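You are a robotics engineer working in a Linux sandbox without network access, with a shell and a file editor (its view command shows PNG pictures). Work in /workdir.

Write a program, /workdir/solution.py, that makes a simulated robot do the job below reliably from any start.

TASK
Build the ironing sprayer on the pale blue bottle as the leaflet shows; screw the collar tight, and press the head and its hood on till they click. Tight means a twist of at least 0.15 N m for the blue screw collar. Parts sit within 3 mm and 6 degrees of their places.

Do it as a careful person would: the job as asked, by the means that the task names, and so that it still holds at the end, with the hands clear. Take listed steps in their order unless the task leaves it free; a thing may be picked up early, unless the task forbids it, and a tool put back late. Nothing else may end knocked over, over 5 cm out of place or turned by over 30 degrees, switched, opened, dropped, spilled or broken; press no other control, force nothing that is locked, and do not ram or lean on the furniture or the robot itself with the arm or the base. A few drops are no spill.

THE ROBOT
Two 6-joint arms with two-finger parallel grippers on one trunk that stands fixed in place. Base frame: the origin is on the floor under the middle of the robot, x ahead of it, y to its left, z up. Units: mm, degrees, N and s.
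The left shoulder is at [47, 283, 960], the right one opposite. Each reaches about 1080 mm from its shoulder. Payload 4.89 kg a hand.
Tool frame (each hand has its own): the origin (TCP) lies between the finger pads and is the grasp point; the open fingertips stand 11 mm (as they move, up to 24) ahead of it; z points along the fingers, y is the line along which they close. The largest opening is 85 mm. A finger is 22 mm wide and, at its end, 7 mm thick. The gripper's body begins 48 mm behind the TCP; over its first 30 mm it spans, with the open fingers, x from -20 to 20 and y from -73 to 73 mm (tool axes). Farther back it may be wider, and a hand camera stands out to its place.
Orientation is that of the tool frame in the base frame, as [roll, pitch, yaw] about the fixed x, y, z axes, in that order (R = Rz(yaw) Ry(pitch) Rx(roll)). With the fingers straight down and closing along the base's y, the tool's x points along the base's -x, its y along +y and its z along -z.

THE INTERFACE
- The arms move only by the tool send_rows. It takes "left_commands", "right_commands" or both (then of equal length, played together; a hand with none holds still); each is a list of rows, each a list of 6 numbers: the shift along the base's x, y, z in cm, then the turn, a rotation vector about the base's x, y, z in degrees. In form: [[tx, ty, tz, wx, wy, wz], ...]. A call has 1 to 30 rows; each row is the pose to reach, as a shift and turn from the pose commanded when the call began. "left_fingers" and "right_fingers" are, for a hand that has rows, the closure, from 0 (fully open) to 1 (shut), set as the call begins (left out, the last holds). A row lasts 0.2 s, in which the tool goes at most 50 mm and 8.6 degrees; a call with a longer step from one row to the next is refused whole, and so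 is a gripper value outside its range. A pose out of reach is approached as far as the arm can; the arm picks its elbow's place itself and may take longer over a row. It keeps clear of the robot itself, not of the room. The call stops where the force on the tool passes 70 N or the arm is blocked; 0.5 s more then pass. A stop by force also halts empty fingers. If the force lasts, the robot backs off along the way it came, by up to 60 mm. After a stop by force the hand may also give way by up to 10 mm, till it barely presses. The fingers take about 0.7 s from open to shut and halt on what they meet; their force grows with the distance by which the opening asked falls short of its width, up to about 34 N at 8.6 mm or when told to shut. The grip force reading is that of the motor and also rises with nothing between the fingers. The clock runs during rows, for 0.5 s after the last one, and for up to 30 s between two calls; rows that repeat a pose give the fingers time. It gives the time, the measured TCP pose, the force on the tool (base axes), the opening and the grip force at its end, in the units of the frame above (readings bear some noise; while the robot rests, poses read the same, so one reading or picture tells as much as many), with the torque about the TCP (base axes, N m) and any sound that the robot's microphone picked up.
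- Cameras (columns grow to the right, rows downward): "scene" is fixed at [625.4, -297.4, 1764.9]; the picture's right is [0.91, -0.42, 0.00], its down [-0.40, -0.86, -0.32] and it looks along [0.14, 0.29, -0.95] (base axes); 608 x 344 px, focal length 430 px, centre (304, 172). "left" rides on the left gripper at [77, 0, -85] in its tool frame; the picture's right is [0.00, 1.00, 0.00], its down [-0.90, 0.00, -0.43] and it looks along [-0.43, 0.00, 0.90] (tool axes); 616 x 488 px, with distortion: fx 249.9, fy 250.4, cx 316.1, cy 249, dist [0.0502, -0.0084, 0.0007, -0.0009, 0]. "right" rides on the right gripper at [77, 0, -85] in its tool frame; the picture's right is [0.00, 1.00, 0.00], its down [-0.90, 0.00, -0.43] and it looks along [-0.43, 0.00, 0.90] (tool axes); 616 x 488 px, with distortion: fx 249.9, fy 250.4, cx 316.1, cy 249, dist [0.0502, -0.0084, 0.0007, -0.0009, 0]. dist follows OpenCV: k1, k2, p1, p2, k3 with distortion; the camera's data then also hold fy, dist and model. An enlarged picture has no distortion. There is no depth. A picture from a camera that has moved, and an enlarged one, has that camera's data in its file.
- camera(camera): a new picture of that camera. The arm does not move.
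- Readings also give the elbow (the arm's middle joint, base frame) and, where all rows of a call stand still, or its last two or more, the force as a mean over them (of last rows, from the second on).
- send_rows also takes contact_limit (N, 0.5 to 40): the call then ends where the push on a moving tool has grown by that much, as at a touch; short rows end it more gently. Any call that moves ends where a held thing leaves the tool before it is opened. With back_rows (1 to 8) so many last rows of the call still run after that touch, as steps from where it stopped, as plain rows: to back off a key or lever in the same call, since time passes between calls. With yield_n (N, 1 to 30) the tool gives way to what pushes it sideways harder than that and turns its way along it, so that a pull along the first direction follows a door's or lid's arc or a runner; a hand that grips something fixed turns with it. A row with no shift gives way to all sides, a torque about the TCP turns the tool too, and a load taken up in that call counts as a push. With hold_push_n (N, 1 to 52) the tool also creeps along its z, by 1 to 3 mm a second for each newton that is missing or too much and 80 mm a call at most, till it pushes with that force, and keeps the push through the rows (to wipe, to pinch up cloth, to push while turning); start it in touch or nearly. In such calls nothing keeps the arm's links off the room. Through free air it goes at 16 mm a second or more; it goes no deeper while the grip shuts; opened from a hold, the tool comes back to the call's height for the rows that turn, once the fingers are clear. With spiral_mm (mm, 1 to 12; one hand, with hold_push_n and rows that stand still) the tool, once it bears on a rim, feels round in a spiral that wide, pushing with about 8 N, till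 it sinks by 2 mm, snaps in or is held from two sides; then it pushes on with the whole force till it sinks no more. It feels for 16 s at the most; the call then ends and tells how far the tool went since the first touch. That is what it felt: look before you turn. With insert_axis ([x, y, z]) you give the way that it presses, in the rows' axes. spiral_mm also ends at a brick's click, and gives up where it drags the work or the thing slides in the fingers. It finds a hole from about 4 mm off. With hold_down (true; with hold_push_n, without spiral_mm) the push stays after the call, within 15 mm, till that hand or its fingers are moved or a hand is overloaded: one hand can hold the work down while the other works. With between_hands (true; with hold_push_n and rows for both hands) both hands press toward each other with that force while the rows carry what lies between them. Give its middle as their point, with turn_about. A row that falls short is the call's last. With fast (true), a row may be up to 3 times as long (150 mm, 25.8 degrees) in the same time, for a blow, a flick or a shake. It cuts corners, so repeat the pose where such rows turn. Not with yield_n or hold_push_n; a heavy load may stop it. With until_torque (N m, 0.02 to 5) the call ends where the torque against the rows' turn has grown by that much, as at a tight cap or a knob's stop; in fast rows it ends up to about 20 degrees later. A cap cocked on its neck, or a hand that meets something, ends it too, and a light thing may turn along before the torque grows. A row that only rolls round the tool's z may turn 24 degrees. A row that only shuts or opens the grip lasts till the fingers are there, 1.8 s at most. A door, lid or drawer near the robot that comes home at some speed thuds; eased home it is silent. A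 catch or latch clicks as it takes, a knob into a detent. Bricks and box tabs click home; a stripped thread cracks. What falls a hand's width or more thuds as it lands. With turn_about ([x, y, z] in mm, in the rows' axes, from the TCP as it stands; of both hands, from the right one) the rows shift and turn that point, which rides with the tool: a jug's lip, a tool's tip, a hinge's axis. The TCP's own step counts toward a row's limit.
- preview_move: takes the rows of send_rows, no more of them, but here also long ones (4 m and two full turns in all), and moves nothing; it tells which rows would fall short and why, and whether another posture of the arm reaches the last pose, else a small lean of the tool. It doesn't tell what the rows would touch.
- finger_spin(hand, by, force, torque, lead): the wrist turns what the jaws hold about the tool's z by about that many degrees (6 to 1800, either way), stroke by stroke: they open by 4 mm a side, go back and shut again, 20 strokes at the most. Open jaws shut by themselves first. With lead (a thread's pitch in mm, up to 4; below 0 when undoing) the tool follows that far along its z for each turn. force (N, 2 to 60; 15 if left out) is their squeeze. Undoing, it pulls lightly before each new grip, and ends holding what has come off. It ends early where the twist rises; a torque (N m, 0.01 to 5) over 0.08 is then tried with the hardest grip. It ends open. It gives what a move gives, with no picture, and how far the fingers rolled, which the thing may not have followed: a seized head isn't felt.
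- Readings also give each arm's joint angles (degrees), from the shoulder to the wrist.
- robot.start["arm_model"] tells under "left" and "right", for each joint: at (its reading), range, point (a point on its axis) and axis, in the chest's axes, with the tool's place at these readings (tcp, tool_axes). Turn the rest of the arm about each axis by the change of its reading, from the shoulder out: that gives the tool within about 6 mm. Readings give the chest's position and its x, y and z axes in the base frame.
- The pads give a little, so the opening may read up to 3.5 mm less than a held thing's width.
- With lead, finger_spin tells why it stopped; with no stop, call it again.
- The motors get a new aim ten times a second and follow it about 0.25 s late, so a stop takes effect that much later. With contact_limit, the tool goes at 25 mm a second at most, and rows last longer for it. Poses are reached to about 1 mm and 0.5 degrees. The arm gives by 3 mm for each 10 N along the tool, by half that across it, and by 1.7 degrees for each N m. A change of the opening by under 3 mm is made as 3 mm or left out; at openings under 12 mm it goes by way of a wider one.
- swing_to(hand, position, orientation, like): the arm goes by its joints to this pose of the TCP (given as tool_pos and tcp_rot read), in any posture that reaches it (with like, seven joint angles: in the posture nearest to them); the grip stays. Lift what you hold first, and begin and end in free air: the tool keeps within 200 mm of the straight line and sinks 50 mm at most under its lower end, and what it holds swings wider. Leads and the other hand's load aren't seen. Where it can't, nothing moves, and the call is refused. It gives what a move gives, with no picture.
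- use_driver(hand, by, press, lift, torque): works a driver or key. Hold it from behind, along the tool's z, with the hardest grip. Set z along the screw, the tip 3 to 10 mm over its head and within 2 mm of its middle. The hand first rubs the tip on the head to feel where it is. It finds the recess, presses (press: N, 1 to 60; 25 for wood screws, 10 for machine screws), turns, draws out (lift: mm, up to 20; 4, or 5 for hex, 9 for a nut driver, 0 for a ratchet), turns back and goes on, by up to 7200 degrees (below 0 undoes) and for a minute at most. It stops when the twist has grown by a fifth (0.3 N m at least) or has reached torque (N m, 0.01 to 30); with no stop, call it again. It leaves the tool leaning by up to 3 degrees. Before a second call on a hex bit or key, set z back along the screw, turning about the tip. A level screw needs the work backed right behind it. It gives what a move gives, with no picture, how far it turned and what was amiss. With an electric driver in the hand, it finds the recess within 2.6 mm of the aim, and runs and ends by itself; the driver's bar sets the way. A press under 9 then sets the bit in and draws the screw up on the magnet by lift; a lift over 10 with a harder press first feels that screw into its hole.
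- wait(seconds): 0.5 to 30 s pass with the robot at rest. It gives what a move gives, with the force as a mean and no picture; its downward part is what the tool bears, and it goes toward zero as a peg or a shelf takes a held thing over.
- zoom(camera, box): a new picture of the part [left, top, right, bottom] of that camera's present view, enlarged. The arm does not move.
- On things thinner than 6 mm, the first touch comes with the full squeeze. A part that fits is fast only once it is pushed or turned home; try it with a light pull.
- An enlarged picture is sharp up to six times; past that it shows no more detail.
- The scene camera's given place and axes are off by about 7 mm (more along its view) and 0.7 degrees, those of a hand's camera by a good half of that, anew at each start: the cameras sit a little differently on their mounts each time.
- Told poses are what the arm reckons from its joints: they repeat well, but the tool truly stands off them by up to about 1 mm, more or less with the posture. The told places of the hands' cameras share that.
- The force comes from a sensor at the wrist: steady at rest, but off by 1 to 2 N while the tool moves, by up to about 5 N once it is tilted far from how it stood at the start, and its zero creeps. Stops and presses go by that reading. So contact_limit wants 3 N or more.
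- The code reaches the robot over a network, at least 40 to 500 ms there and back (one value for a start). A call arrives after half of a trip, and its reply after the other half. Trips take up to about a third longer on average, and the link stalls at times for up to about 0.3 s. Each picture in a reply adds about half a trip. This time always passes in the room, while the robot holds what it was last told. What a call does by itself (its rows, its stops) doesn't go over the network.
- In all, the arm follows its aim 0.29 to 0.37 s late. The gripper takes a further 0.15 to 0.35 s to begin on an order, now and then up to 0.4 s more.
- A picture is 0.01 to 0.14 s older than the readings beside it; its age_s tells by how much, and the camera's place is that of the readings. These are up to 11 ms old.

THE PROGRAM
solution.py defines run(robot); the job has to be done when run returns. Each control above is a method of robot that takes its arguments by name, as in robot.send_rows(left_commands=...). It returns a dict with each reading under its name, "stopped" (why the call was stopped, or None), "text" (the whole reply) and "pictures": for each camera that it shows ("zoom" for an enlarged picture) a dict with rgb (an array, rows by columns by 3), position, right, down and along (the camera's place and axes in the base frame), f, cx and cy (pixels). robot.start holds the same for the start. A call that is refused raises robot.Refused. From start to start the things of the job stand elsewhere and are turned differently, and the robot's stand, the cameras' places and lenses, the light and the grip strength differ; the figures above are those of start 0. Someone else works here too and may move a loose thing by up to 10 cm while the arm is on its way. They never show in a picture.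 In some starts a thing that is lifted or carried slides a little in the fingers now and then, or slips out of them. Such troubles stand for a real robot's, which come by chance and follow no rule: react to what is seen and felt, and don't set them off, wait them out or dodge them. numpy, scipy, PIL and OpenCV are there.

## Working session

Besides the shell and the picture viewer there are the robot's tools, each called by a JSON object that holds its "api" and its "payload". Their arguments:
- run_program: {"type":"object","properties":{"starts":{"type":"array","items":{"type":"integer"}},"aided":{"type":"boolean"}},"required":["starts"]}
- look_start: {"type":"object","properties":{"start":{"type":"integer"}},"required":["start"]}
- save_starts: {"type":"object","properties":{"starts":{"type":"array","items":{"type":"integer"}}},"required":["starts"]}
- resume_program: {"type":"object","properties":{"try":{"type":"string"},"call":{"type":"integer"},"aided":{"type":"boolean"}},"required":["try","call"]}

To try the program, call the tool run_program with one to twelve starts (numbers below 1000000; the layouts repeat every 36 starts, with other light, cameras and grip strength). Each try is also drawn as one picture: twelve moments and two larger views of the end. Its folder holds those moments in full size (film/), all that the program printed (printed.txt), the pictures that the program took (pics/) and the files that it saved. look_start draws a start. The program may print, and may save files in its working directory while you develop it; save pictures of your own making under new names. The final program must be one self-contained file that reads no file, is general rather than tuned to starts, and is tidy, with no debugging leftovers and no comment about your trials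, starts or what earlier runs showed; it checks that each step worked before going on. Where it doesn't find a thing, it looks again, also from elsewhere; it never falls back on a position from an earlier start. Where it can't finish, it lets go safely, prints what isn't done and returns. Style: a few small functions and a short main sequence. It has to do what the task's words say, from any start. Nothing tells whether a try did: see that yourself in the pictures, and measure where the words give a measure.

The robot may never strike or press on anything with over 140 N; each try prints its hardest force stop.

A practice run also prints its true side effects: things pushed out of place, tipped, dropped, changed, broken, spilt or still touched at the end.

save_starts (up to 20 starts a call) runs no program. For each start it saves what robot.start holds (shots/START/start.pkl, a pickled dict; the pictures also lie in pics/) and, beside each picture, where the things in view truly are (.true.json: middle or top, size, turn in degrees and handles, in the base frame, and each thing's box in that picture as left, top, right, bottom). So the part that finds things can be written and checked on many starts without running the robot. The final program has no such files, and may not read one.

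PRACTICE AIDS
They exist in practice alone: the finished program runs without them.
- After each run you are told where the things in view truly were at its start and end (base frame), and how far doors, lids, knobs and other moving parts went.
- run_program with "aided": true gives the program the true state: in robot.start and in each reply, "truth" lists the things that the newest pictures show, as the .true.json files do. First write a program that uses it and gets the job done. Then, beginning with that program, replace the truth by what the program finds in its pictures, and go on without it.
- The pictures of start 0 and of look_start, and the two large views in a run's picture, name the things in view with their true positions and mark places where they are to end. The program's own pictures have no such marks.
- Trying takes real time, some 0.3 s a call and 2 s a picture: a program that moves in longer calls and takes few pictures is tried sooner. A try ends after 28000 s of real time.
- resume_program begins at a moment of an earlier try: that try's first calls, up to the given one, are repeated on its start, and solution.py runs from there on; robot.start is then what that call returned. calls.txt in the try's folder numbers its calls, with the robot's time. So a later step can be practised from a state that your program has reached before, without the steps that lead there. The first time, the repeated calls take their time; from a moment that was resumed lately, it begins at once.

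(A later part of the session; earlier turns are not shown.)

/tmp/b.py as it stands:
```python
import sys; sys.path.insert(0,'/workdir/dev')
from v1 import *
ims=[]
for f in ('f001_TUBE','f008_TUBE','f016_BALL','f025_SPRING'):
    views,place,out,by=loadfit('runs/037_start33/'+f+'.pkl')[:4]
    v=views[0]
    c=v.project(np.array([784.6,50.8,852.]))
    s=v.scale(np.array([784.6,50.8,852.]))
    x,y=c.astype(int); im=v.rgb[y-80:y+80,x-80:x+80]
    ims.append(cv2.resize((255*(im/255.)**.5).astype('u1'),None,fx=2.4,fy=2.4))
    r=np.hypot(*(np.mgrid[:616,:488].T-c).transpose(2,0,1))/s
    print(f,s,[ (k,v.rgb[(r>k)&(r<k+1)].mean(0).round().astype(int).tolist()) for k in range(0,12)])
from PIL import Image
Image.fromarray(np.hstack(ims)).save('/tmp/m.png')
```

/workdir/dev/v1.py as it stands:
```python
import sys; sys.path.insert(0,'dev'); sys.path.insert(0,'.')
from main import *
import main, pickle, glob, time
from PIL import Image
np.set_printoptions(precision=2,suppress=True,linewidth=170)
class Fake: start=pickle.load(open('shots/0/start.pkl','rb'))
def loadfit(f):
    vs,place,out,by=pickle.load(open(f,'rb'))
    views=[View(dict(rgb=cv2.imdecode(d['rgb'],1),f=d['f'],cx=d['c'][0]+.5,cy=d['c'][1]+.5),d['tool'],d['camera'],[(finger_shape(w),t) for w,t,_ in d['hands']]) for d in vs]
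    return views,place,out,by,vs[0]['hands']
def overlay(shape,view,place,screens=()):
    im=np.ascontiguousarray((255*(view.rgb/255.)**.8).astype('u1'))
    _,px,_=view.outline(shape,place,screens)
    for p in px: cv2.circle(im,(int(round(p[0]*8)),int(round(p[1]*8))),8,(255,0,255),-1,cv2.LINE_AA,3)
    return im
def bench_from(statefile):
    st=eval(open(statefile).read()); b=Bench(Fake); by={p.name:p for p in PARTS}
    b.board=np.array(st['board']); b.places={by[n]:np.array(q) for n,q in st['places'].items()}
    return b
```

```bash
cd /workdir && sed -n 480,1034p dev/b.py
```

```text
                    bench.places[part] = place
                    return
        bench.upset.add(part)
    find_on_bottle(bench, part)


def face_top(bench):
    """Bring both cameras to bear on the bottle's top, from above and from the side. Returns the upper hand."""
    hand = bench.left if bench.left.load else bench.right
    yaw = hand.toward(bench.rim) - 40 * hand.sign
    middle = apply(bench.places[head], [10, 0, 18]) if head in bench.mounted else apply(bench.rim, [0, 0, 30])
    hand.other.park()
    hand.travel(hand.vantage(middle, yaw, -20, 235, 16), 1030)
    hand.other.watch(bench.rim, yaw - 15 * hand.sign)
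    return hand


def find_on_bottle(bench, part):
    """A part that slipped out over the bottle may have stayed there, or even have fallen into its place."""
    if part in HIDDEN:
        raise InPlace if seen_in_barrel(bench, bench.right, part) else Trouble(f"the {part.name} was not found")
    hand, screens = face_top(bench), [(bench.stack(), bench.rim)]
    if head in bench.mounted:
        measure_head(bench, hand)
        screens.append((head_group(bench, riders(bench)), bench.places[head]))
    seat, way = bench.seat(part), np.eye(3)[0 if part in (trigger, nozzle) else 2]
    views = hand.look_with_both(apply(seat, part.middle + 10 * way), 48)
    starts = [seat @ pose(out * way) @ tipped(*lean) for lean in sorted(product((0, 12, -12), repeat=2), key=norm) for out in range(0, 40, 7)]
    fits = (fit(part.shape, views, start, [2, 2, 2, 3, 3, 0 if part.round else 3], 6, screens) for start in starts)
    place, score = best_fit((each for each in fits if (inv(seat) @ each[0])[:3, 3] @ way > -1.8), 0.7)
    if score < 0.42:
        raise Trouble(f"the {part.name} was not found")
    bench.places[part], bench.slack[part] = place, (inv(seat) @ place)[0, 3]
    if part in (trigger, nozzle) or is_seated(part, place, seat):
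        raise InPlace


# ---------------------------------------------------------------- picking up

def best_grip(ground, places, choices):
    """Of the choices (hand, grip), the earlier preferred, and of a part's poses: those with the most room, or None."""
    options = []
    for rank, (hand, grip) in enumerate(choices):
        for place in places:
            tool = place @ grip.tool
            if abs(tool[2, 1]) < 0.2 and hand.reaches(tool) and hand.reaches(raised(tool, 45)):
                room = ground.room(tool, gripper_points(grip.width))
                awkward = abs(hand.yaw(tool) - hand.toward(place) - 170 * hand.sign * (tool[2, 0] > 0)) / 200
                if room and norm(apply(tool, [0, 0, -200]) - hand.other.parking[:3, 3]) > 300:
                    options.append((room - 4 * rank / len(choices) - awkward, hand, grip, place))
    return max(options, key=lambda option: option[0])[1:] if options else None


def is_held(hand, width):
    return abs(hand.width + 0.2 - width) < 2.2


def check_hold(hand, width):
    if not is_held(hand, width):
        raise Trouble("the part is not in the fingers as it should be")


def take(bench, part, hand, grip, place):
    """Close in on a part, grip it and lift it."""
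    pegged = part is trigger and bench.on_stand(part)
    hand.other.park()
    hand.open_to(grip.width + 22)
    hand.travel(raised(place @ grip.tool, 42))
    view = hand.look(apply(place, part.middle), min(part.size + 6, 36))
    place, score = fit_loose(part, Group(TRIGGER, POST) if pegged else part.shape, [view], place, 6)
    if score < 0.45:
        raise Trouble(f"the {part.name} is not where it was seen")
    goal = place @ grip.tool
    hand.open_to(grip.width + 9)
    hand.settle(raised(goal, 30))
    if hand.glide(goal, contact_limit=5):
        raise Trouble(f"the fingers met something beside the {part.name}")
    hand.settle(goal)
    hand.open_to(grip.width - part.squeeze)
    check_hold(hand, grip.width)
    hand.part, hand.load = part, grip
    if pegged:
        hand.move(shifted(hand.aim, 16 * place[:3, 0]), step=3)
    hand.move(raised(hand.aim, 45), step=12)
    check_hold(hand, grip.width)


def free_spot(bench, ground, side):
    """An empty spot on the mat, as near as may be to a handy one on the given side."""
    grid = np.mgrid[-1:1.01:0.04, -1:1.01:0.04].reshape(2, -1).T
    disc = np.c_[grid, np.ones(len(grid))][norm(grid, axis=1) <= 1]
    spots = sorted(np.mgrid[-165:-40:15, -390:391:15].reshape(2, -1).T, key=lambda spot: norm(spot - [-150, side]))
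    for radius in (60, 45, 30):
        for spot in spots[:200]:
            if ground.room(bench.board @ pose([*spot, 0]), disc * [radius, radius, 2]):
                return bench.board @ pose([*spot, 0])
    raise Trouble("there is no free spot on the mat")


def let_go(bench, hand, lift):
    bench.places[hand.part] = held_pose(hand)
    hand.release(lift)


def set_down(bench, hand, place):
    hand.travel(raised(place @ hand.load.tool, 15))
    hand.glide(raised(place @ hand.load.tool, -0.5), contact_limit=3)
    let_go(bench, hand, 50)


def put_aside(bench, hand):
    """Set what the hand holds, if anything, on a free spot."""
    if hand.load:
        place = pose(free_spot(bench, bench.ground(hand.part), 200 * hand.sign)[:3, 3], held_pose(hand)[:3, :3])
        points = np.vstack([hand.part.cloud, apply(hand.load.tool, gripper_points(hand.load.width))])
        set_down(bench, hand, raised(place, -(points @ place[2, :3]).min()))


def pinches(part, rests):
    """Grips across a part whose fingertips clear the mat in each of these resting poses."""
    down, grips = -sum(rest[2, :3] for rest in rests), []
    anchors = [part.cloud.mean(axis=0)]
    if all(part.spins_freely(rest) for rest in rests):
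        anchors += [np.array([x, 0, max(part.high[2] - 4, 0)]) for x in (0, 7, -7)]
    for axis in np.eye(3)[[1] if part.round else [1, 0, 2]]:
        if norm(down) > 0.9 and all(abs(rest[2, :3] @ axis) < 0.18 for rest in rests):
            for anchor, lean, across in product(anchors, (0, 10, -10, 22, -22, 35, -35), (axis, -axis)):
                along = turn(axis * lean) @ (down - axis * (down @ axis))
                along /= norm(along)
                frame = pose(anchor + 6 * along, np.c_[np.cross(across, along), across, along])
                for rest in rests * 2:
                    frame = shifted(frame, rest[2, :3] * max(0, 2 - apply(rest @ frame, [[11, 0, 0], [-11, 0, 0]])[:, 2].min()))
                x, y, z = apply(inv(frame), part.cloud).T
                between = y[(abs(x) < 11) & (z < 0)]
                if len(between) > 0.12 * len(y):
                    width = np.ptp(between) + 0.6
                    grips.append(Grip(frame @ pose([0, (between.min() + between.max()) / 2, -fingertip(width)]), width))
    return grips


def reposition(bench, part, working):
    """Set a part down in the open, tipped and turned toward a pose in which one of the working grips can take it."""
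    ground, start = bench.ground(part), bench.places[part]
    spot = free_spot(bench, ground, 0 if part is trigger else 200 * working[0][0].sign)
    for rest in part.rests:
        goals = [spot @ pose(rotation=spin(yaw)) @ rest for yaw in range(0, 360, 12)]
        goals = [shifted(goal, (spot[:3, 3] - apply(goal, part.middle)) * [1, 1, 0]) for goal in goals]
        handy = [bool(best_grip(ground, [goal], working)) for goal in goals]
        margins = np.sum([np.roll(handy, k) for k in range(-3, 4)], axis=0)
        goals = [goal for goal, margin in zip(goals, margins) if margin == margins.max()]
        choices = list(product(bench.hands_near(part), pinches(part, [raised(start, -bench.board[2, 3]), rest])))
        choice = best_grip(ground, part.alike(start), [each for each in choices if best_grip(ground, goals, [each])])
        if choice:
            take(bench, part, *choice)
            return set_down(bench, choice[0], best_grip(ground, goals, [choice[:2]])[2])
    raise Trouble(f"there is no room to grip the {part.name}")


def pick(bench, part, working):
    """Find a part and take it in one of the working grips, given as (hand, grip). Returns the hand."""
    for hand in bench.hands:
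        if hand.part is part and hand.ready:
            return hand
        put_aside(bench, hand)
    for _ in range(4):
        find(bench, part)
        choice = best_grip(bench.ground(part), part.alike(bench.places[part]), working)
        if choice:
            take(bench, part, *choice)
            choice[0].ready = True
            return choice[0]
        reposition(bench, part, working)
    raise Trouble(f"the {part.name} cannot be gripped")


def held_pose(hand):
    return hand.tool @ inv(hand.load.tool)


def measure_held(hand, part, screens):
    """See with both cameras how the part sits in the fingers by now: it may have slid or swung between the pads."""
    check_hold(hand, hand.load.width)
    views = hand.look_with_both(apply(held_pose(hand), part.middle), part.size + 8)
    pads, give = pose([0, 0, fingertip(hand.width) - 5]), [2, 0.3, 2, 0, 0, 0] if part is ball else [2, 0.3, 2, 0.7, 2.5, 0.7]

    def swung(swing):
        held = tipped(swing) @ inv(hand.load.tool @ pads)
        place, score = fit(Group((part.shape, held)), views, hand.tool @ pads, give, 7, screens, hand.tool[:3, :3])
        return inv(place @ held) @ hand.tool, score - abs(swing) / 150

    tool, score = best_fit(map(swung, (0, 5, -5, 10, -10, 16, -16)), 0.6)
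    if score < 0.3:
        hand.ready = False
        raise Trouble(f"the {part.name} is not seen in the fingers")
    hand.load = Grip(tool, hand.load.width)


# ---------------------------------------------------------------- the round parts

def find_axis(bench, hand, part):
    """How far the bottle's top has moved in its pocket, by the camera of the hand that holds the part."""
    view = hand.look(apply(bench.rim, [0, 0, 15 * (piston in bench.mounted)]), 27)
    rim, score = fit(bench.stack(), [view], bench.rim, [2, 2, 0, 0, 0, 0], 5, [(part.shape, held_pose(hand))])
    if score < 0.3:
        raise Trouble("the bottle's top is not seen")
    return rim[:3, 3] - bench.rim[:3, 3]


def line_up(bench, hand, part, above, standoff):
    """Look at the bottle's top and at the held part from beside `above`, then hold the part there, on the axis."""
    carry_to(bench, hand, above @ pose([-standoff, 0, 6]))
    offset = find_axis(bench, hand, part)
    measure_held(hand, part, [(bench.stack(), bench.rim)])
    start = shifted(above, offset) @ hand.load.tool
    hand.move(raised(start, 6))
    hand.settle(start)


def carry_to(bench, hand, place):
    """Carry the held part to a pose near the bottle, and bring the other hand's camera to bear."""
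    goal = place @ hand.load.tool
    hand.travel(goal, goal[2, 3] + 12)
    hand.other.watch(bench.rim, heading(hand.tool[:3, 2]))


def lower_in(bench, part):
    """Bring a round part over the neck, lower it as far as the fingers can go, and let it sink home."""
    flat = 6 if barrel in bench.mounted else 3 * (seal in bench.mounted)
    clear = 4 + (ROD_TOP if piston in bench.mounted else flat)
    above = {hand: raised(bench.rim, clear) @ pose(rotation=spin(hand.toward(bench.rim) - 5 * hand.sign)) for hand in bench.hands}
    hand = pick(bench, part, [(hand, grip) for hand in bench.hands_near(part) for grip in part.grips
                              if hand.reaches(raised(above[hand], 6) @ grip.tool)])
    line_up(bench, hand, part, above[hand], 38)
    fingers = apply(hand.load.tool, gripper_points(hand.load.width))[:, 2].min()
    depth = -3 if part is collar else max(flat + 1 - fingers, part.seat[2, 3] - 1)
    hand.glide(raised(hand.tool, depth - clear), contact_limit=3.5)
    if held_pose(hand)[2, 3] - bench.rim[2, 3] > depth + 2.5 + 3 * (part is collar):
        raise Trouble(f"the {part.name} does not go in")
    check_hold(hand, hand.load.width)
    let_go(bench, hand, 45)
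    bench.places[part] = bench.seat(part)
    if not (seen_in_barrel if part in HIDDEN else seen_on_neck)(bench, hand, part):
        raise Trouble(f"the {part.name} is not seen in its place")


def is_seated(part, place, seat):
    return abs(place[2, 3] - seat[2, 3]) < 2 + (part is collar) and tilt(inv(seat) @ place) < 5


def seen_on_neck(bench, hand, part):
    seat = bench.seat(part)
    views = hand.look_with_both(apply(seat, [0, 0, part.high[2] - 6]), 26)
    place, score = fit(part.shape, views, seat, [1, 1, 2, 2, 2, 0], 4, [(bench.stack(), bench.rim)])
    return score > 0.4 and is_seated(part, place, seat)


def seen_in_barrel(bench, hand, part):
    """Look straight down the barrel and compare the middle of its floor with the floor's edge:
    the tube hides the bottle's blue, the ball shines in the middle, and the spring at the edge as well."""
    hand.other.park()
    hand.open_to(60)
    hand.travel(hand.vantage(bench.rim[:3, 3], hand.toward(bench.rim) + 175 * hand.sign, 35, 165, -10))
    view = hand.look(apply(bench.rim, [0, 0, -20]), 18)
    place, score = fit(BARREL, [view], bench.seat(barrel), [1, 1, 0, 0, 0, 0], 3)
    spots = [view.project(apply(place, ring(radius, 12)[:, :3])).astype(int) for radius in (1.5, 5.8)]
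    red, green, _ = np.subtract(*[np.median(view.image[each[:, 1], each[:, 0]], axis=0) for each in spots])
    return score > 0.7 and {tube: green - red < 0.1, ball: green > 0.3, spring: green < 0.5}[part]


def screw_collar(bench, part):
    """Turn the collar stroke by stroke until a slow stroke meets well over the twist asked for."""
    hand = min(bench.hands, key=lambda hand: norm((bench.rim[:3, 3] - hand.base)[:2]))
    toward, height, stiff = hand.toward(bench.rim), 0.0, False

    def at(yaw, height):
        return pose(apply(bench.rim, [0, 0, height + 28.5]), attitude(toward + yaw, -35))

    sweep = next((yaw for yaw in (45, 40, 35, 30) if hand.reaches(at(yaw, 20)) and hand.reaches(at(-yaw, 20))), 20)
    hand.other.watch(bench.rim, toward + 5 * hand.sign)
    hand.open_to(47)
    hand.travel(at(sweep, 30))
    for stroke in range(36):
        if stroke % 3 == 0 or stiff:
            height = collar_height(bench, [hand.other.look(apply(bench.rim, [0, 0, height + 10]), 30)], height)
        hand.open_to(47)
        hand.settle(at(sweep, height))
        hand.open_to(28)
        check_hold(hand, 35.8)
        if stiff and hand.play([at(sweep - yaw, height) for yaw in np.arange(1.5, 33, 1.5)], until_torque=0.27):
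            break
        height = max(height - sweep / 60, part.seat[2, 3])
        stiff = not stiff and hand.move(at(-sweep, height), until_torque=0.27)
    else:
        raise Trouble("the collar does not get tight")
    hand.move(raised(pose(at(0, height)[:3, 3], spin(3) @ hand.tool[:3, :3]), -6), step=1.5, contact_limit=5)
    hand.release(45)
    if abs(collar_height(bench, hand.look_with_both(bench.rim[:3, 3], 30), height) - part.seat[2, 3]) > 2:
        raise Trouble("the collar is stuck before it is down")


def collar_height(bench, views, guess):
    seen, score = fit(COLLAR, views, raised(bench.rim, guess), [1, 1, 2, 1, 1, 0], 4)
    if score < 0.35:
        raise Trouble("the collar is not seen")
    return seen[2, 3] - bench.rim[2, 3]


# ---------------------------------------------------------------- the head and its parts

def head_pose(bench, yaw):
    return pose(apply(bench.rim, head.seat[:3, 3]), spin(yaw))


def working_heading(bench):
    """The heading for the nose while its parts go on: as near the leaflet's as the right arm's reach allows."""
    def strain(yaw):
        _, wrist, last = bench.right.posture(head_pose(bench, yaw) @ pose([53, 0, 18]) @ trigger.grips[1].tool)
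        return max(norm(wrist), STRETCH - 12) + 100 * (abs(last) > 162)

    return min(np.arange(NOSE_HEADING, 20, -3), key=strain)


def nose_heading(bench):
    return heading(bench.places[head][:3, 0])


def press_till_click(bench, hand, stroke):
    """Press the held part along a stroke until it is hard to move, ease off, and let go if it has clicked."""
    start, hand.clicked = hand.tool, False
    hand.move(shifted(hand.aim, stroke), step=2, contact_limit=26)
    hand.move(pose(hand.tool[:3, 3] + [0, 0, 1], start[:3, :3]), step=4)
    if not hand.clicked:
        raise Trouble(f"the {hand.part.name} does not click on")
    let_go(bench, hand, 40)


def riders(bench):
    """The parts that sit loosely on the nose."""
    return [part for part in (trigger, nozzle) if part in bench.mounted]


def head_group(bench, parts):
    """The head, with its hood once that is on, and these parts on its nose."""
    body = Group(HEAD, (HOOD, hood.seat)) if hood in bench.mounted else HEAD
    return Group(body, *[(part.shape, shifted(part.seat, [bench.slack[part], 0, 0])) for part in parts])


def measure_head(bench, hand, screens=()):
    """Note where the head, which can swivel and nod, is just now, and how far the parts on its nose stand forward.
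    A part that is missing from it has to be put on again."""
    views = hand.look_with_both(apply(bench.places[head], [12, 0, 16]), 44)
    whole, give, along = head_group(bench, riders(bench)), [1.5, 1.5, 1, 2, 2, 4], {}
    changes = sorted(product((0, 3, -3, 7, -7, 12, -12), (0, 3, -3, 6.5, 10, 14)), key=norm)
    starts = [bench.places[head]] + [head_pose(bench, nose_heading(bench) + swivel) @ tipped(nod) for swivel, nod in changes]
    place, _ = best_fit((fit(whole, views, start, give, 4, screens) for start in starts), 0.66)
    members = {part: (shape, place @ seat) for part, (shape, seat) in zip([head, *riders(bench)], whole.members)}
    for part, (shape, guess) in members.items():
        others = [member for each, member in members.items() if each is not part]
        found, score = fit(shape, views, guess, [3, 0.3, 0.3, 0.3, 1, 0.3], 10, [*screens, *others], place[:3, :3])
        if score < 0.35:
            bench.done = [step for step in bench.done if step.part is not part or part is head]
            raise Trouble(f"the {part.name} is not seen in its place")
        along[part] = (inv(place) @ found)[0, 3]
    bench.slack.update({part: along[part] - along[head] - part.seat[0, 3] for part in riders(bench)})
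    bench.places[head] = fit(head_group(bench, riders(bench)), views, place @ pose([along[head], 0, 0]), give, 0, screens)[0]


def handle_head(bench, goal):
    """Grip the head lengthwise, which drives trigger and nozzle home, and bring it to a pose."""
    start = bench.places[head]
    back, front = -25.5 if hood in bench.mounted else -20, 45.6 + bench.slack[nozzle] if nozzle in bench.mounted else 41.8
    for lean, hand, side in product((-30, 30, -40, 40, -50, 50), bench.hands, (-90, 90)):
        grip = pad_grip([(back + front) / 2, 0, 18], front - back, side, lean, (0, 6))
        tools = [raised(place, lift) @ grip.tool for place in (start, goal) for lift in (30, 0)]
        if not hand.load and all(map(hand.reaches, tools)) and abs(hand.yaw(tools[1]) - hand.yaw(tools[3])) < 120:
            break
    else:
        raise Trouble("the head is out of reach")
    hand.other.park()
    hand.open_to(85.5)
    hand.travel(tools[0], 1030)
    if hand.glide(tools[1], contact_limit=5):
        raise Trouble("the fingers met something beside the head")
    hand.settle(tools[1])
    hand.open_to(grip.width - 5)
    change = np.r_[(goal - start)[:3, 3], turn_vector(goal[:3, :3] @ start[:3, :3].T)]
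    hand.move(*[nudged(start, k * change) @ grip.tool for k in np.linspace(0, 1, int(norm(change) / 3) + 2)])
    hand.settle(tools[3])
    hand.release(45)
    bench.places[head] = goal


def set_straight(bench, yaw, tolerance):
    """See to it that the head is upright with its nose at this heading, and that the nozzle is home.
    The head is set a little back, as its weight tips the piston forward in its guide."""
    goal = head_pose(bench, yaw)
    measure_head(bench, face_top(bench))
    for spare in (0, 0, 0, 2):
        error = norm(turn_vector(goal[:3, :3] @ bench.places[head][:3, :3].T))
        if max(error, 2 * bench.slack[nozzle] if nozzle in bench.mounted else 0) < tolerance + spare:
            return
        handle_head(bench, goal @ tipped(-1.5))
        measure_head(bench, face_top(bench))
    raise Trouble("the head does not stay straight")


def press_head(bench, part):
    """Set the head on the piston's rod and press it down until it clicks."""
    hand = pick(bench, part, [(bench.right, part.grips[0])])
    seat = bench.seat(part)
    line_up(bench, hand, part, raised(seat, ROD_TOP + 4 - part.seat[2, 3]), 65)
    press_till_click(bench, hand, [0, 0, -36])
    bench.places[part] = seat


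def offset_on_head(bench, hand, part):
    """Measure the head and the held part; returns the part's offset from its place, in the head's axes."""
    measure_head(bench, hand, [(part.shape, held_pose(hand))])
    measure_held(hand, part, [(head_group(bench, riders(bench)), bench.places[head])])
    return (inv(bench.seat(part)) @ held_pose(hand))[:3, 3]


def off_seat(bench, hand, part, offset):
    """The tool pose that holds the part at an offset from its place on the head; tipped back where the arm is too short."""
    tools = [bench.seat(part) @ pose(offset) @ tipped(-back) @ hand.load.tool for back in range(9)]
    return next((tool for tool in tools if hand.reaches(tool, 0)), tools[0])


def glide_to(bench, hand, part, offset, **options):
    hand.glide(shifted(hand.tool, (bench.seat(part) @ pose(offset) - held_pose(hand))[:3, 3]), **options)


def grips_at_head(bench, part, lead):
    """The right hand works from behind the head, as steeply as its reach allows, and the left hand from the front."""
    behind = [grip for grip in part.grips if grip.tool[0, 2] > 0]
    handy = [grip for grip in behind if bench.right.reaches(bench.seat(part) @ pose(lead) @ grip.tool)] or behind[-1:]
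    return [(bench.right, grip) for grip in handy] + [(bench.left, grip) for grip in part.grips[len(behind):]]


def bring_to_head(bench, part, lead):
    """Pick up a part and hold it at the offset `lead` from its place on the head. Returns the hand."""
    if not bench.left.load:
        set_straight(bench, working_heading(bench), 4.5)
    hand = pick(bench, part, grips_at_head(bench, part, lead))
    if hand is bench.left:
        set_straight(bench, NOSE_HEADING, 4.5)
    height = 62 if part is trigger else 35
    carry_to(bench, hand, bench.seat(part) @ pose([65 * hand.sign, 0, height]))
    offset_on_head(bench, hand, part)
    hand.move(off_seat(bench, hand, part, [lead[0], 0, height + 8]), off_seat(bench, hand, part, lead), step=15)
    return hand


def bottle_lean(bench, hand):
    """How far forward, along the nose, the bottle leans at the height of the head."""
    seat, axes = bench.rim @ collar.seat, spin(nose_heading(bench))
    place, _ = fit(COLLAR, [hand.look(apply(bench.rim, [0, 0, 5]), 40)], seat, [3, 0.3, 0.3, 0, 1, 0], 12, axes=axes)
    return 1.3 * (place - seat)[:3, 3] @ axes[:, 0]


def slide_on(bench, part):
    """Slide the trigger or the nozzle along the nose in stages. Where it catches the bottle tips: back off and aim anew."""
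    gap = 44.5 - part.low[0] - part.seat[0, 3]
    hand = bring_to_head(bench, part, [gap + 3, 0, 0])
    upright, aims = bottle_lean(bench, hand.other), [(0, 0.4), (-0.4, 0.9), (0.4, 0), (0, 1.3), (0, -0.3)]
    try:
        for stage in range(10):
            x, y, z = offset_on_head(bench, hand, part)
            if x < gap - 3 and np.hypot(y, z) > 4.5:
                break
            if x < 0.7 * stage:
                bench.slack[part] = x
                return let_go(bench, hand, 35)
            if x > gap - 3:
                hand.settle(off_seat(bench, hand, part, [gap, *aims[0]]))
            x = gap - 7.5 if x > gap - 3 else max(x - 12, -0.7)
            glide_to(bench, hand, part, [x, *aims[0]], contact_limit=5)
            tipping = upright - bottle_lean(bench, hand.other)
            if tipping > 0.7:
                hand.glide(shifted(hand.tool, bench.places[head][:3, 0] * (tipping + 3 * (tipping > 1.5))))
                aims = aims[1:] + aims[:1]
        raise Trouble(f"the {part.name} does not go onto the nose")
    finally:
        if hand.load:
            x = (inv(bench.seat(part)) @ held_pose(hand))[0, 3]
            hand.glide(shifted(hand.tool, bench.places[head][:3, 0] * (gap + 3 - x)))


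def press_hood(bench, part):
    """Lower the hood a little behind its place so that its back wall clears the head, draw it forward and press."""
    hand = bring_to_head(bench, part, [-1.5, 0, 25])
    offset_on_head(bench, hand, part)
    hand.settle(off_seat(bench, hand, part, [-1.6, 0, 20]))
    glide_to(bench, hand, part, [-1.6, 0, 8], contact_limit=4)
    glide_to(bench, hand, part, [0.2, 0, 4], contact_limit=4)
    press_till_click(bench, hand, -25 * bench.places[head][:3, 2])


def square_up(bench, part):
    set_straight(bench, NOSE_HEADING, 3)


# ---------------------------------------------------------------- the job

Step = namedtuple("Step", "name action part")
STEPS = [*[Step(f"put on the {part.name}", lower_in, part) for part in PARTS[:8]],
         Step("screw the collar tight", screw_collar, collar), Step("press on the head", press_head, head),
         Step("slide on the trigger", slide_on, trigger), Step("slide on the nozzle", slide_on, nozzle),
         Step("press on the hood", press_hood, hood), Step("set the head straight", square_up, head)]


def stand_back(bench, giving_up):
    """Take both hands clear. A held part stays in the hand as long as it may yet be mounted."""
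    for hand in bench.hands:
        if not (hand.load and is_held(hand, hand.load.width)):
            hand.release(30)
        elif giving_up or not hand.ready:
            put_aside(bench, hand)
    for hand in bench.hands:
        hand.park()


def succeeds(robot, action, *arguments):
    try:
        action(*arguments)
    except InPlace:
        pass
    except (Trouble, robot.Refused) as trouble:
        print("Trouble:", trouble)
        return False
    return True


def run(robot):
    bench = Bench(robot)
    if not succeeds(robot, find_board, bench):
        return print("Not done: the bottle was not found, so nothing is built.")
    work(robot, bench)


def work(robot, bench):
    troubles = Counter()
    while todo := [step for step in STEPS if step not in bench.done]:
        step = todo[0]
        if succeeds(robot, step.action, bench, step.part):
            bench.done.append(step)
            continue
        troubles[step] += 1
        bench.upset.add(step.part)
        any(succeeds(robot, stand_back, bench, troubles[step] == 7) for _ in range(2))
        if troubles[step] == 7:
            return print("Not done:", "; ".join(step.name for step in todo))
    for hand in bench.hands:
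        hand.park()
    print("The sprayer is built.")
```

```bash
cd /workdir && cat dev/dbg.py; cat mk.sh res.sh dev/w.py; cat dev/dry.py
```

```text
# ======== DEV ========
import pickle, os, time, sys, traceback
from PIL import Image
np.set_printoptions(precision=2, suppress=True, linewidth=200)
LOG=open('log.txt','w',buffering=1)
def log(*a): print(*a,file=LOG)
_fit=fit; _n=[0]; CALLS=[0]; TRUTH={}; T0=time.time()
def shape_name(s): return next((k for k,v in globals().items() if v is s and k.isupper()),'grp')
def overlay(shape,view,place,screens=()):
    im=np.ascontiguousarray((255*(view.rgb/255.)**.8).astype('u1'))
    _,px,_=view.outline(shape,place,screens)
    for p in px: cv2.circle(im,(int(round(p[0]*8)),int(round(p[1]*8))),8,(255,0,255),-1,cv2.LINE_AA,3)
    return im
def fit(shape,views,place,give,reach=0.0,screens=(),axes=np.eye(3)):
    out,score=_fit(shape,views,place,give,reach,screens,axes)
    fr=sys._getframe(1)
    while fr.f_code.co_name in('<genexpr>','<listcomp>','best_fit','fit_loose','swung'): fr=fr.f_back
    by=fr.f_code.co_name
    if by=='inspect' or by=='find_on_bottle' and score<.35: return out,score
    if by=='seen_in_barrel':
        spots=[views[0].project(apply(out,ring(radius,12)[:,:3])).astype(int) for radius in (1.5,5.8)]
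        c=[np.median(views[0].image[e[:,1],e[:,0]],axis=0) for e in spots]; log('  BORE',fr.f_locals['part'].name,np.exp(c[0])-20,np.exp(c[1])-20,f'g-r={c[0][1]-c[1][1]-c[0][0]+c[1][0]:.2f} g={c[0][1]-c[1][1]:.2f}')
    if by=='measure_head':
        SC.append(round(score,2))
        if reach: return out,score
    if by=='bottle_lean': return out,score
    if by=='calibrate': return out,score
    _n[0]+=1; name=f'f{_n[0]:03d}_{shape_name(shape)}'
    im=np.hstack([overlay(shape,v,out,screens) for v in views]); cv2.putText(im,f'{name} {score:.2f} {by}',(5,20),0,.7,(255,255,0),2)
    Image.fromarray(im).save(f'{name}.jpg',quality=85)
    if KEEP: pickle.dump(([dict(rgb=cv2.imencode('.jpg',v.rgb,[1,96])[1],f=v.focal,c=v.centre,camera=v.camera,tool=v.tool,hands=v.hands) for v in views],place,out,by),open(f'{name}.pkl','wb'))
    if by=='measure_held': log(f'  {name} {by} c{CALLS[0]}: d={(inv(place)@out)[:3,3]} r={turn_vector((inv(place)@out)[:3,:3])} s={score:.2f}')
    elif by!='measure_head': log(f'  {name} {by} c{CALLS[0]}: {out[:3,3]} d={out[:3,3]-place[:3,3]} up={np.degrees(out[:2,2])} yaw={heading(out[:3,0]):.1f} s={score:.2f}')
    return out,score
class Spy:
    def __init__(s,robot): s._r=robot; s.start=robot.start; s.Refused=robot.Refused
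    def __getattr__(s,k):
        f=getattr(s._r,k)
        def g(**kw):
            CALLS[0]+=1; r=f(**kw)
            if r.get('truth'):
                for t in (r['truth']['things'] if isinstance(r['truth'],dict) else r['truth']): TRUTH[t['name']]=(CALLS[0],t)
            extra=[l for l in r['text'].split('\n') if l and not l.startswith(('t:','left_','right_','chest','stops so far','left joints','right joints')) and k not in('zoom','camera')]
            if extra: log(f'  [{CALLS[0]} {k} t={r.get("t")}]',' | '.join(extra).replace('the force on the tool changed by as much as was asked; the commanded pose now lies on the row\'s line, as far along as the tool got','contact')[:300])
            if k=='send_rows':
                side='left' if 'left_commands' in kw else 'right'
                TRACE.write(f"{CALLS[0]} {sys._getframe(2).f_code.co_name}<{sys._getframe(3).f_code.co_name} {side} n={len(kw[side+'_commands'])} {r[side+'_tool_pos']} {r[side+'_tcp_rot']} F={r[side+'_force']} T={r[side+'_torque']} w={r[side+'_grip_width']} g={r[side+'_grasp_force']}\n")
            return r
        return g
TRACE=open('trace.txt','w',buffering=1)
def tr(*names):
    for n,(c,t) in TRUTH.items():
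        if c>=CALLS[0]-2 and any(k in n for k in names): log('   T',n,t['centre'],t['yaw'],t['tilt'],t['foot_top_z'])
def logged(name,after=None):
    f=globals()[name]
    def g(*a,**k):
        if after is None: log(f'== {name}',*[x.name for x in a if isinstance(x,Part)],f'c{CALLS[0]} {time.time()-T0:.0f}s')
        try: r=f(*a,**k)
        except Trouble as e: log(f'!! {name} c{CALLS[0]}: {e}'); raise
        if after: after(r,*a)
        return r
    g.__name__=name; globals()[name]=g
for n in ('lower_in','screw_collar','press_head','slide_on','press_hood','square_up','reposition','stand_back','handle_head'): logged(n)
def _cal(r,h,rim): log('  cal',h.side,r[:3,3],(inv(CAMERA)@h.mount)[:3,3],turn_vector((inv(CAMERA)@h.mount)[:3,:3]))
logged('calibrate',_cal)
_take=take; _inspect=inspect
def take(b,p,h,g,place):
    log('  take',p.name,h.side,[k for k,x in enumerate(p.grips) if x is g],f'w={g.width:.1f} yaw={h.yaw(place@g.tool):.0f} lean={tilt(place@g.tool@tipped(180)):.0f} room={b.ground(p).room(place@g.tool,gripper_points(g.width))}')
    return _take(b,p,h,g,place)
def inspect(hand,part,places):
    middle, views = apply(places[0], part.middle), []
    look=hand.look
    hand.look=lambda *a: (views.append(look(*a)),views[-1])[1]
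    try: place,score=_inspect(hand,part,places)
    finally: del hand.look
    log(f'  inspect {part.name} n={len(places)} {place[:3,3]} up={place[2,:3]} yaw={heading(place[:3,1])-90:.0f} s={score:.2f}'); tr(part.name)
    _n[0]+=1; Image.fromarray(np.hstack([overlay(part.shape,v,place) for v in views])).save(f'f{_n[0]:03d}_inspect.jpg',quality=85)
    return place,score
logged('working_heading',lambda r,*a: log('  heading',r))
logged('offset_on_head',lambda r,*a: log('  offset',r))
def _mh(r,b,*a):
    p=b.places[head]; log(f'  HEAD c{CALLS[0]} {(p-head_pose(b,0))[:3,3]} nod={-np.degrees(p[2,0]):.1f} roll={np.degrees(p[2,1]):.1f} yaw={nose_heading(b):.1f} slack',{q.name:round(float(b.slack[q]),1) for q in riders(b)},SC); SC.clear()
SC=[]
logged('measure_head',_mh)
logged('set_straight',lambda r,*a: tr('head','trigger','nozzle','bottle'))
logged('bottle_lean',lambda r,*a: log('  lean',round(r,2)))
logged('seen_in_barrel',lambda r,b,h,p: r or (log('  NOT seated'),tr(p.name)))
logged('find_on_bottle')
logged('seen_on_neck',lambda r,b,h,p: r or (log('  NOT seated'),tr(p.name)))
_patches=patches; _s=[0]
def patches(view,board):
    found=list(_patches(view,board)); _s[0]+=1
    pickle.dump((dict(rgb=cv2.imencode('.png',view.rgb)[1],f=view.focal,c=view.centre,camera=view.camera,tool=view.tool),board),open(f'survey{_s[0]:02d}.pkl','wb'))
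    Image.fromarray(view.rgb).save(f'survey{_s[0]:02d}.jpg',quality=85)
    return found
logged('survey',lambda r,b,h,*a: log('  survey',_s[0],h.side,f'c{CALLS[0]}',' '.join(f'{p.name}:{k[0][0]:.2f}x{len(k)}'+('' if p.stand is not None and abs(k[0][1]-b.board@p.stand).max()<.01 else str((inv(b.board)@k[0][1])[:2,3].round().astype(int).tolist())) for p,k in r.items())))
_run=run
def run(robot):
    try: _run(Spy(robot))
    except Exception: log(traceback.format_exc()); print(traceback.format_exc()[-600:])
    log(f'end c{CALLS[0]} {time.time()-T0:.0f}s')
def dump_state(b):
    st=dict(board=b.board.tolist(),done=len(b.done),slack={p.name:float(x) for p,x in b.slack.items()},places={p.name:q.tolist() for p,q in b.places.items()},hands=[dict(mount=h.mount.tolist(),bias=h.bias.tolist(),elbow=float(min(h.elbow_room,9999)),hue=np.asarray(getattr(h,'mat_colour',0)).tolist()) for h in b.hands])
    open(f'state{CALLS[0]+OFFSET[0]:04d}.txt','w').write(repr(st))
OFFSET=[0]
def restore(robot,st):
    b=Bench(robot); by={p.name:p for p in PARTS}
    b.board=np.array(st['board']); b.done=STEPS[:st['done'] if 'done' in st else len(st['mounted'])+(len(st['mounted'])>8)]; b.places={by[n]:np.array(q) for n,q in st['places'].items()}
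    b.slack={p:st.get('slack',{}).get(p.name,0) for p in (trigger,nozzle)}
    for h,d in zip(b.hands,st['hands']):
        h.mount=np.array(d['mount']); h.bias=np.array(d['bias']); h.elbow_room=d['elbow']; h.mat_colour=np.array(d['hue']); h.read(robot.start); h.aim=h.tool
    return b
def dumping(name):
    f=globals()[name]
    def g(b,*a,**k):
        dump_state(b); return f(b,*a,**k)
    g.__name__=name; globals()[name]=g
for n in ('lower_in','screw_collar','press_head','slide_on','press_hood','square_up'): dumping(n)
STEPS=[s._replace(action=globals()[s.action.__name__]) for s in STEPS]

KEEP=True
_look=Hand.look
def look(self,*a):
    v=_look(self,*a); v.hands=[(h.width,h.tool,h.load and h.load.tool) for h in (self,self.other)]; return v
Hand.look=look
#!/bin/sh
cd /workdir && cat dev/a.py dev/b.py dev/dbg.py "$@" > solution.py && cat dev/a.py dev/b.py > dev/main.py && python -m py_compile solution.py
#!/bin/sh
# res.sh run call extra.py : solution that resumes with the state saved last before that call
cd /workdir
f=$(ls runs/$1/state*.txt | awk -v c=$2 '{n=substr($0,length($0)-7,4)+0; if(n<=c) l=$0} END{print l}')
{ echo; echo "STATE=$(cat $f)"; echo "OFFSET[0]=$2"; echo "def _run(robot): go_on(restore(robot,STATE))"; cat $3; } > /tmp/extra.py
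./mk.sh /tmp/extra.py && echo $f
def go_on(b): work(b.left.robot,b)
"""Dry run: the program's motions on a kinematic stand-in, with perfect sight. Reports clearances and reach."""
import sys; sys.path.insert(0,'dev'); sys.path.insert(0,'.')
from u1 import *
from scipy.spatial import cKDTree
START=pickle.load(open('shots/0/start.pkl','rb'))
def seg(a,b,r): return np.c_[np.linspace(a,b,int(norm(np.array(a)-b)/20)+2),np.full(int(norm(np.array(a)-b)/20)+2,r)]
def arm(h,tool):
    bearing,w,last=h.posture(tool); across=spin(bearing)[:,1]
    p0=apply(tool,[0,0,-242]); link=np.cross(tool[:3,2],across); link/=norm(link); p1=p0-100*link
    off=across*((p1-h.base)@across); p2=p1-off*0.95
    return np.vstack([seg(p0,p1,48),seg(p1,p2,48),seg(p2,p2+(h.base+[0,0,500]-p2)*0.4,45)])
class Robot:
    class Refused(Exception): pass
    def __init__(s):
        s.start=dict(START); s.cmd={}; s.w={'left':85.3,'right':85.3}; s.notes={}; s.calls=0; s.time=0; s.turned=0
        for side in s.w: s.cmd[side]=pose(START[side+'_tool_pos'],Rotation.from_euler('xyz',START[side+'_tcp_rot'],degrees=True).as_matrix())
    def note(s,kind,val):
        f=sys._getframe(2); names=[]
        while f: names.append(f.f_code.co_name); part=f.f_locals.get('part',None) if f.f_code.co_name in('lower_in','slide_on','press_hood','press_head','screw_collar','square_up') else None; names+= [part.name] if part else []; f=f.f_back
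        names=[n for n in names if n not in('play','move','travel','succeeds','work','run','<module>','one','glide','settle')]
        key=(kind,'<'.join(names[:3]+names[-1:]))
        s.notes[key]=min(s.notes.get(key,1e9),val)
    def send_rows(s,**k):
        side='left' if 'left_commands' in k else 'right'; h=getattr(s.b,side); base=s.cmd[side]; prev=base; s.calls+=1
        if side+'_fingers' in k: s.w[side]=85.5*(1-k[side+'_fingers'])
        ow=s.w[h.other.side]; ot=s.cmd[h.other.side]
        tree=cKDTree(apply(ot,gripper_points(round(ow))[::5])); oarm=arm(h.other,ot)
        mine=gripper_points(round(s.w[side]))[::7]
        for r in k[side+'_commands']:
            p=pose(base[:3,3]+np.array(r[:3])*10,turn(r[3:])@base[:3,:3]); s.time+=.2
            if norm(p[:3,3]-prev[:3,3])>50 or norm(turn_vector(p[:3,:3]@prev[:3,:3].T))>8.6: s.note('STEP',0)
            if norm(p[:3,3]-prev[:3,3])+norm(p[:3,:3]-prev[:3,:3])*100>3 or r is k[side+'_commands'][-1]:
                pts=apply(p,mine); marm=arm(h,p)
                ds=(tree.query(pts,distance_upper_bound=60)[0].min(),(tree.query(marm[:,:3])[0]-marm[:,3]).min(),
                      (norm(pts[::3,None]-oarm[:,:3],axis=2)-oarm[:,3]).min(),(norm(marm[:,None,:3]-oarm[:,:3],axis=2)-oarm[:,3]-marm[:,3:]).min()); d=min(ds)
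                if d<LIM: s.note(f'hands{np.argmin(ds)}',d)
                _,w,last=h.posture(p)
                if norm(w)>814.5 or norm(w)>811.5 and norm(p[:3,3]-prev[:3,3])<5 and h.load: s.note('reach',817-norm(w))
                if abs(last)>172: s.note('joint',180-abs(last))
                if s.b.board is not None:
                    allp=np.vstack([pts]+([apply(p@inv(h.load.tool),h.part.cloud[::10])] if h.load else []))
                    q=apply(inv(s.b.board),allp); top=125 if piston not in s.b.mounted else 163 if head not in s.b.mounted else 183
                    if norm(p[:3,3]-prev[:3,3])>13:
                        d=np.hypot(np.maximum(norm(q[:,:2],axis=1)-(18 if head not in s.b.mounted else 46),0),np.maximum(q[:,2]-top,0)).min()
                        if d<10 and norm(p[:3,3]-prev[:3,3])>16: s.note('bottle',d)
                    if (s.b.board[1,3]+590-np.r_[pts[:,1],marm[:,1]+48]).min()<30: s.note('wall',(s.b.board[1,3]+590-np.r_[pts[:,1],marm[:,1]+48]).min())
            prev=p
        s.cmd[side]=p; s.time+=1; stop=None
        if 'until_torque' in k:
            s.turned+=1; stop='asked' if s.turned>1 else None
        out=dict(stopped=stop,text='snap')
        for sd in s.w:
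            out.update({sd+'_tool_pos':s.cmd[sd][:3,3].copy(),sd+'_tcp_rot':Rotation.from_matrix(s.cmd[sd][:3,:3]).as_euler('xyz',degrees=True),sd+'_torque':[0,0,0],sd+'_grip_width':s.w[sd]})
        return out
LIM=24
main.is_held=lambda *a:True
main.fit=lambda shape,views,place,*a,**k:(place,1.0)
Hand.look=lambda *a:None
def snap(b,p):
    q=b.places[p]
    if b.on_stand(p): return q
    rest=min(p.rests,key=lambda r:norm(r[2,:3]-q[2,:3])); return raised(q,762+rest[2,3]-q[2,3])
main.sightings=lambda b,v:{p:[(1,snap(b,p))]*(2 if p is hood or p in b.upset else 1) for p in PARTS if p not in b.mounted}
main.collar_height=lambda *a:-9.5
def fake_head(b,hand,screens=()):
    if nozzle in b.mounted and not hasattr(b,'nodded'): b.nodded=1; b.places[head]=b.places[head]@tipped(6.5)
main.measure_head=fake_head
main.measure_held=lambda *a:None
def fake_bore(b,h,p):
    h.other.park(); h.open_to(60); h.travel(h.vantage(b.rim[:3,3],h.toward(b.rim)+175*h.sign,35,165,-10)); return True
main.seen_in_barrel=fake_bore
OUT=[]; _take=main.take
def take(b,p,h,g,place):
    k=[k for k,x in enumerate(p.grips) if x is g]; room=b.ground(p).room(place@g.tool,gripper_points(g.width))
    if not k or room<5 or VERBOSE or p in(trigger,nozzle) and k[0]: OUT.append(f'{p.name[:3]}:{h.side[0].upper()}{k[0] if k else "p"}r{room}')
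    return _take(b,p,h,g,place)
main.take=take; VERBOSE=False
def make(s):
    T=truth(s); r=Robot(); b=r.b=Bench(r)
    B=np.array(T['yellow guide bush']['centre'])+[120,110,0] if 'yellow guide bush' in T else np.array(T['white spray head']['centre'])+[120,259,0]
    b.left.elbow_room=B[1]+490
    for h in b.hands: h.park()
    for h in b.hands:
        for yaw, lean, distance, above in ((-45, -38, 190, 5), (0, -45, 170, 10), (45, -35, 280, 5), (130, 38, 260, 10),(155, 35, 170, -10), (155, 42, 280, -10)):
            rim=pose([B[0],B[1],886.5]); h.move(h.vantage(rim[:3,3],h.toward(rim)+h.sign*yaw,lean,distance,above))
        h.park()
    b.board=pose([B[0],B[1],762])
    for p in PARTS:
        if p in (barrel,spring,piston,collar,hood):
            t=T[NAMES[p.name]]; b.places[p]=pose([*t['centre'][:2],762],spin(0 if p.round else t['yaw']+180))
        else: b.places[p]=b.board@p.stand
    return r,b
def one(s):
    r,b=make(s); OUT.clear(); t=time.time(); work(r,b)
    print(s,b.board[:2,3],*OUT,f'calls {r.calls} {time.time()-t:.0f}s',flush=True)
    for (kind,where),v in r.notes.items(): print(f'     {kind} {v:.0f} {where}')
if __name__=='__main__':
    for s in map(int,sys.argv[1:]): one(s)
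```

```bash
cd /workdir && cat dev/u2.py; cat dev/v1.py; cat dev/u1.py; cat dev/x2.py; ls runs | tail -20
```

```text
import sys; sys.path.insert(0,'dev'); sys.path.insert(0,'.')
from u1 import *
class Fake: start=pickle.load(open('shots/0/start.pkl','rb'))
def make(s):
    T=truth(s); b=Bench(Fake)
    B=np.array(T['yellow guide bush']['centre'])+[120,110,0] if 'yellow guide bush' in T else np.array(T['white spray head']['centre'])+[120,259,0]
    b.board=pose([B[0],B[1],762]); b.left.elbow_room=B[1]+490
    for p in PARTS:
        if p in (barrel,spring,piston,collar,hood):
            t=T[NAMES[p.name]]; b.places[p]=pose([*t['centre'][:2],762],spin(0 if p.round else t['yaw']+180))
        else: b.places[p]=b.board@p.stand
    for h in b.hands: h.travel=h.glide=h.open_to=h.move=lambda *a,**k:None
    return b
OUT=[]
class Stop(Exception): pass
def fake_take(b,p,h,g,place):
    k=[k for k,x in enumerate(p.grips) if x is g]
    OUT.append(f'{h.side[0].upper()}{k[0] if k else "p"}w{g.width:.0f}l{tilt(place@g.tool@tipped(180)):.0f}r{b.ground(p).room(place@g.tool,gripper_points(g.width))}')
    if k: raise Stop
    h.part=p
def fake_down(b,h,place):
    p=h.part; rest=min(p.rests,key=lambda r:norm(r[2,:3]-place[2,:3]))
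    if norm(rest[2,:3]-place[2,:3])>.05: place=pose([*place[:2,3],762])@rest
    b.places[p]=place; h.part=None
main.take=fake_take; main.set_down=fake_down; main.find=main.set_straight=lambda *a:None
def plan(b,p):
    OUT.clear(); step=[s for s in STEPS if s.part is p][0]
    try: step.action(b,p)
    except Stop: pass
    except Trouble as e: OUT.append('FAIL')
    return '>'.join(OUT)
def mount(b,p): b.done+=[s for s in STEPS if s.part is p]; b.places[p]=b.seat(p)
if __name__=='__main__':
    rng=np.random.default_rng(1); only=sys.argv[1]
    for s in map(int,sys.argv[2:]):
        b=make(s)
        for p in PARTS:
            home=b.places[p]; out=f'{s} {p.name}:'; t=time.time()
            if only=='all' or p.name[-3:] in only:
              for i,rest in enumerate(p.rests):
                for rep in range(2):
                    for _ in range(100):
                        q=pose([*(home[:2,3]+rng.uniform()*(b.board-home)[:2,3]+rng.normal(0,35,2)),762],spin(rng.uniform(0,360)))@rest
                        b.places[p]=q
                        if b.ground(p).room(raised(q,3),p.cloud)>=3 and not b.on_stand(p): break
                    out+=f' [{i}]'+plan(b,p)
              print(out,f'{time.time()-t:.0f}s',flush=True)
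            mount(b,p)
import sys; sys.path.insert(0,'dev'); sys.path.insert(0,'.')
from main import *
import main, pickle, glob, time
from PIL import Image
np.set_printoptions(precision=2,suppress=True,linewidth=170)
class Fake: start=pickle.load(open('shots/0/start.pkl','rb'))
def loadfit(f):
    vs,place,out,by=pickle.load(open(f,'rb'))
    views=[View(dict(rgb=cv2.imdecode(d['rgb'],1),f=d['f'],cx=d['c'][0]+.5,cy=d['c'][1]+.5),d['tool'],d['camera'],[(finger_shape(w),t) for w,t,_ in d['hands']]) for d in vs]
    return views,place,out,by,vs[0]['hands']
def overlay(shape,view,place,screens=()):
    im=np.ascontiguousarray((255*(view.rgb/255.)**.8).astype('u1'))
    _,px,_=view.outline(shape,place,screens)
    for p in px: cv2.circle(im,(int(round(p[0]*8)),int(round(p[1]*8))),8,(255,0,255),-1,cv2.LINE_AA,3)
    return im
def bench_from(statefile):
    st=eval(open(statefile).read()); b=Bench(Fake); by={p.name:p for p in PARTS}
    b.board=np.array(st['board']); b.places={by[n]:np.array(q) for n,q in st['places'].items()}
    return b
import sys; sys.path.insert(0,'dev'); sys.path.insert(0,'.')
from main import *
import main, pickle, glob, time
from lay import truth
np.set_printoptions(precision=1,suppress=True,linewidth=170)
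NAMES={'seal':'black neck seal','barrel':'white pump barrel','dip tube':'long dip tube','ball':'steel valve ball','spring':'steel return spring','piston':'green pump piston','bush':'yellow guide bush','collar':'blue screw collar','head':'white spray head','trigger':'blue trigger','nozzle':'red spray nozzle','hood':'blue head hood'}
def load(f):
    d,board=pickle.load(open(f,'rb'))
    return View(dict(rgb=cv2.imdecode(d['rgb'],1),f=d['f'],cx=d['c'][0]+.5,cy=d['c'][1]+.5),d['tool'],d['camera'],[]),board
if __name__=='__main__':
  res={p.name:[[],[]] for p in PARTS}
  for d in sorted(glob.glob('runs/028_start*')):
    s=int(d.split('start')[1]); T=truth(s)
    for f in sorted(glob.glob(d+'/survey*.pkl')):
        v,board=load(f); seen=sightings(v,PARTS,board)
        for p in PARTS:
            c=np.array(T[NAMES[p.name]]['centre'] if NAMES[p.name] in T else apply(board@p.stand,p.middle))
            r=seen.get(p,[])
            ok=[(m,q) for m,q in r if norm(apply(q,p.middle)[:2]-c[:2])<10]
            bad=[(m,q) for m,q in r if norm(apply(q,p.middle)[:2]-c[:2])>=10]
            px=v.project(c)
            if (px>5).all() and (px<[611,483]).all(): res[p.name][0].append(f'{ok[0][0]:.2f}x{len(ok)}' if ok else f'MISS{s}')
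            if bad and bad[0][0]>.55: res[p.name][1].append(f'{s}:{bad[0][0]:.2f}{(inv(board)@bad[0][1])[:2,3].round().astype(int).tolist()}'.replace(' ',''))
  for k,(a,b) in res.items(): print(k,*a); print('    false',*b)
def _run(robot):
    b=Bench(robot); find_board(b); dump_state(b)
    odd=robot.start['left_tool_pos'][0]; frac=1.0 if b.board[0,3]<810 else 0.6
    for p in PARTS:
        try:
            if p.round:
                clear=4+(ROD_TOP if p in (bush,collar) else 6)
                above={h:raised(b.rim,clear)@pose(rotation=spin(h.toward(b.rim)-5*h.sign)) for h in b.hands}
                h=pick(b,p,[(h,g) for h in b.hands_near(p) for g in p.grips if h.reaches(raised(above[h],6)@g.tool)])
                goal=above[h]@pose([-38,0,6])
            else:
                h=pick(b,p,[(b.right,p.grips[0])]); seat=b.seat(head)
                goal=raised(seat,15)@pose([-65,0,6]) if p is head else seat@p.seat@pose([-65,0,62 if p is trigger else 35])
            start=held_pose(h); goal[:2,3]=start[:2,3]+frac*(goal[:2,3]-start[:2,3])
            t=goal@h.load.tool; h.travel(t,t[2,3]+12); h.part=h.load=None; h.ready=False
            try: h.open_to(h.width+6)
            except Trouble: pass
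            robot.wait(seconds=3); h.park(); robot.camera(camera='scene')
            log('DROP',p.name,(goal-b.board)[:3,3]); tr(p.name)
            for n,(c,t) in TRUTH.items():
                if c>=CALLS[0]-1 and p.name in n and (p is not head or 'hood' not in n): log('LAND',p.name,np.array(t['centre'])-b.board[:3,3],t['tilt'])
            b.places.pop(p)
        except Trouble as e:
            log('!!',p.name,e); stand_back(b,True)
031_start0
031_start29
032_start29
033_start29
034_start29
035_start29
036_start0
036_start12
036_start33
036_start8
037_start33
038_start21
038_start27
039_start12
039_start13
039_start24
039_start29
039_start3
039_start8
040_start12
```

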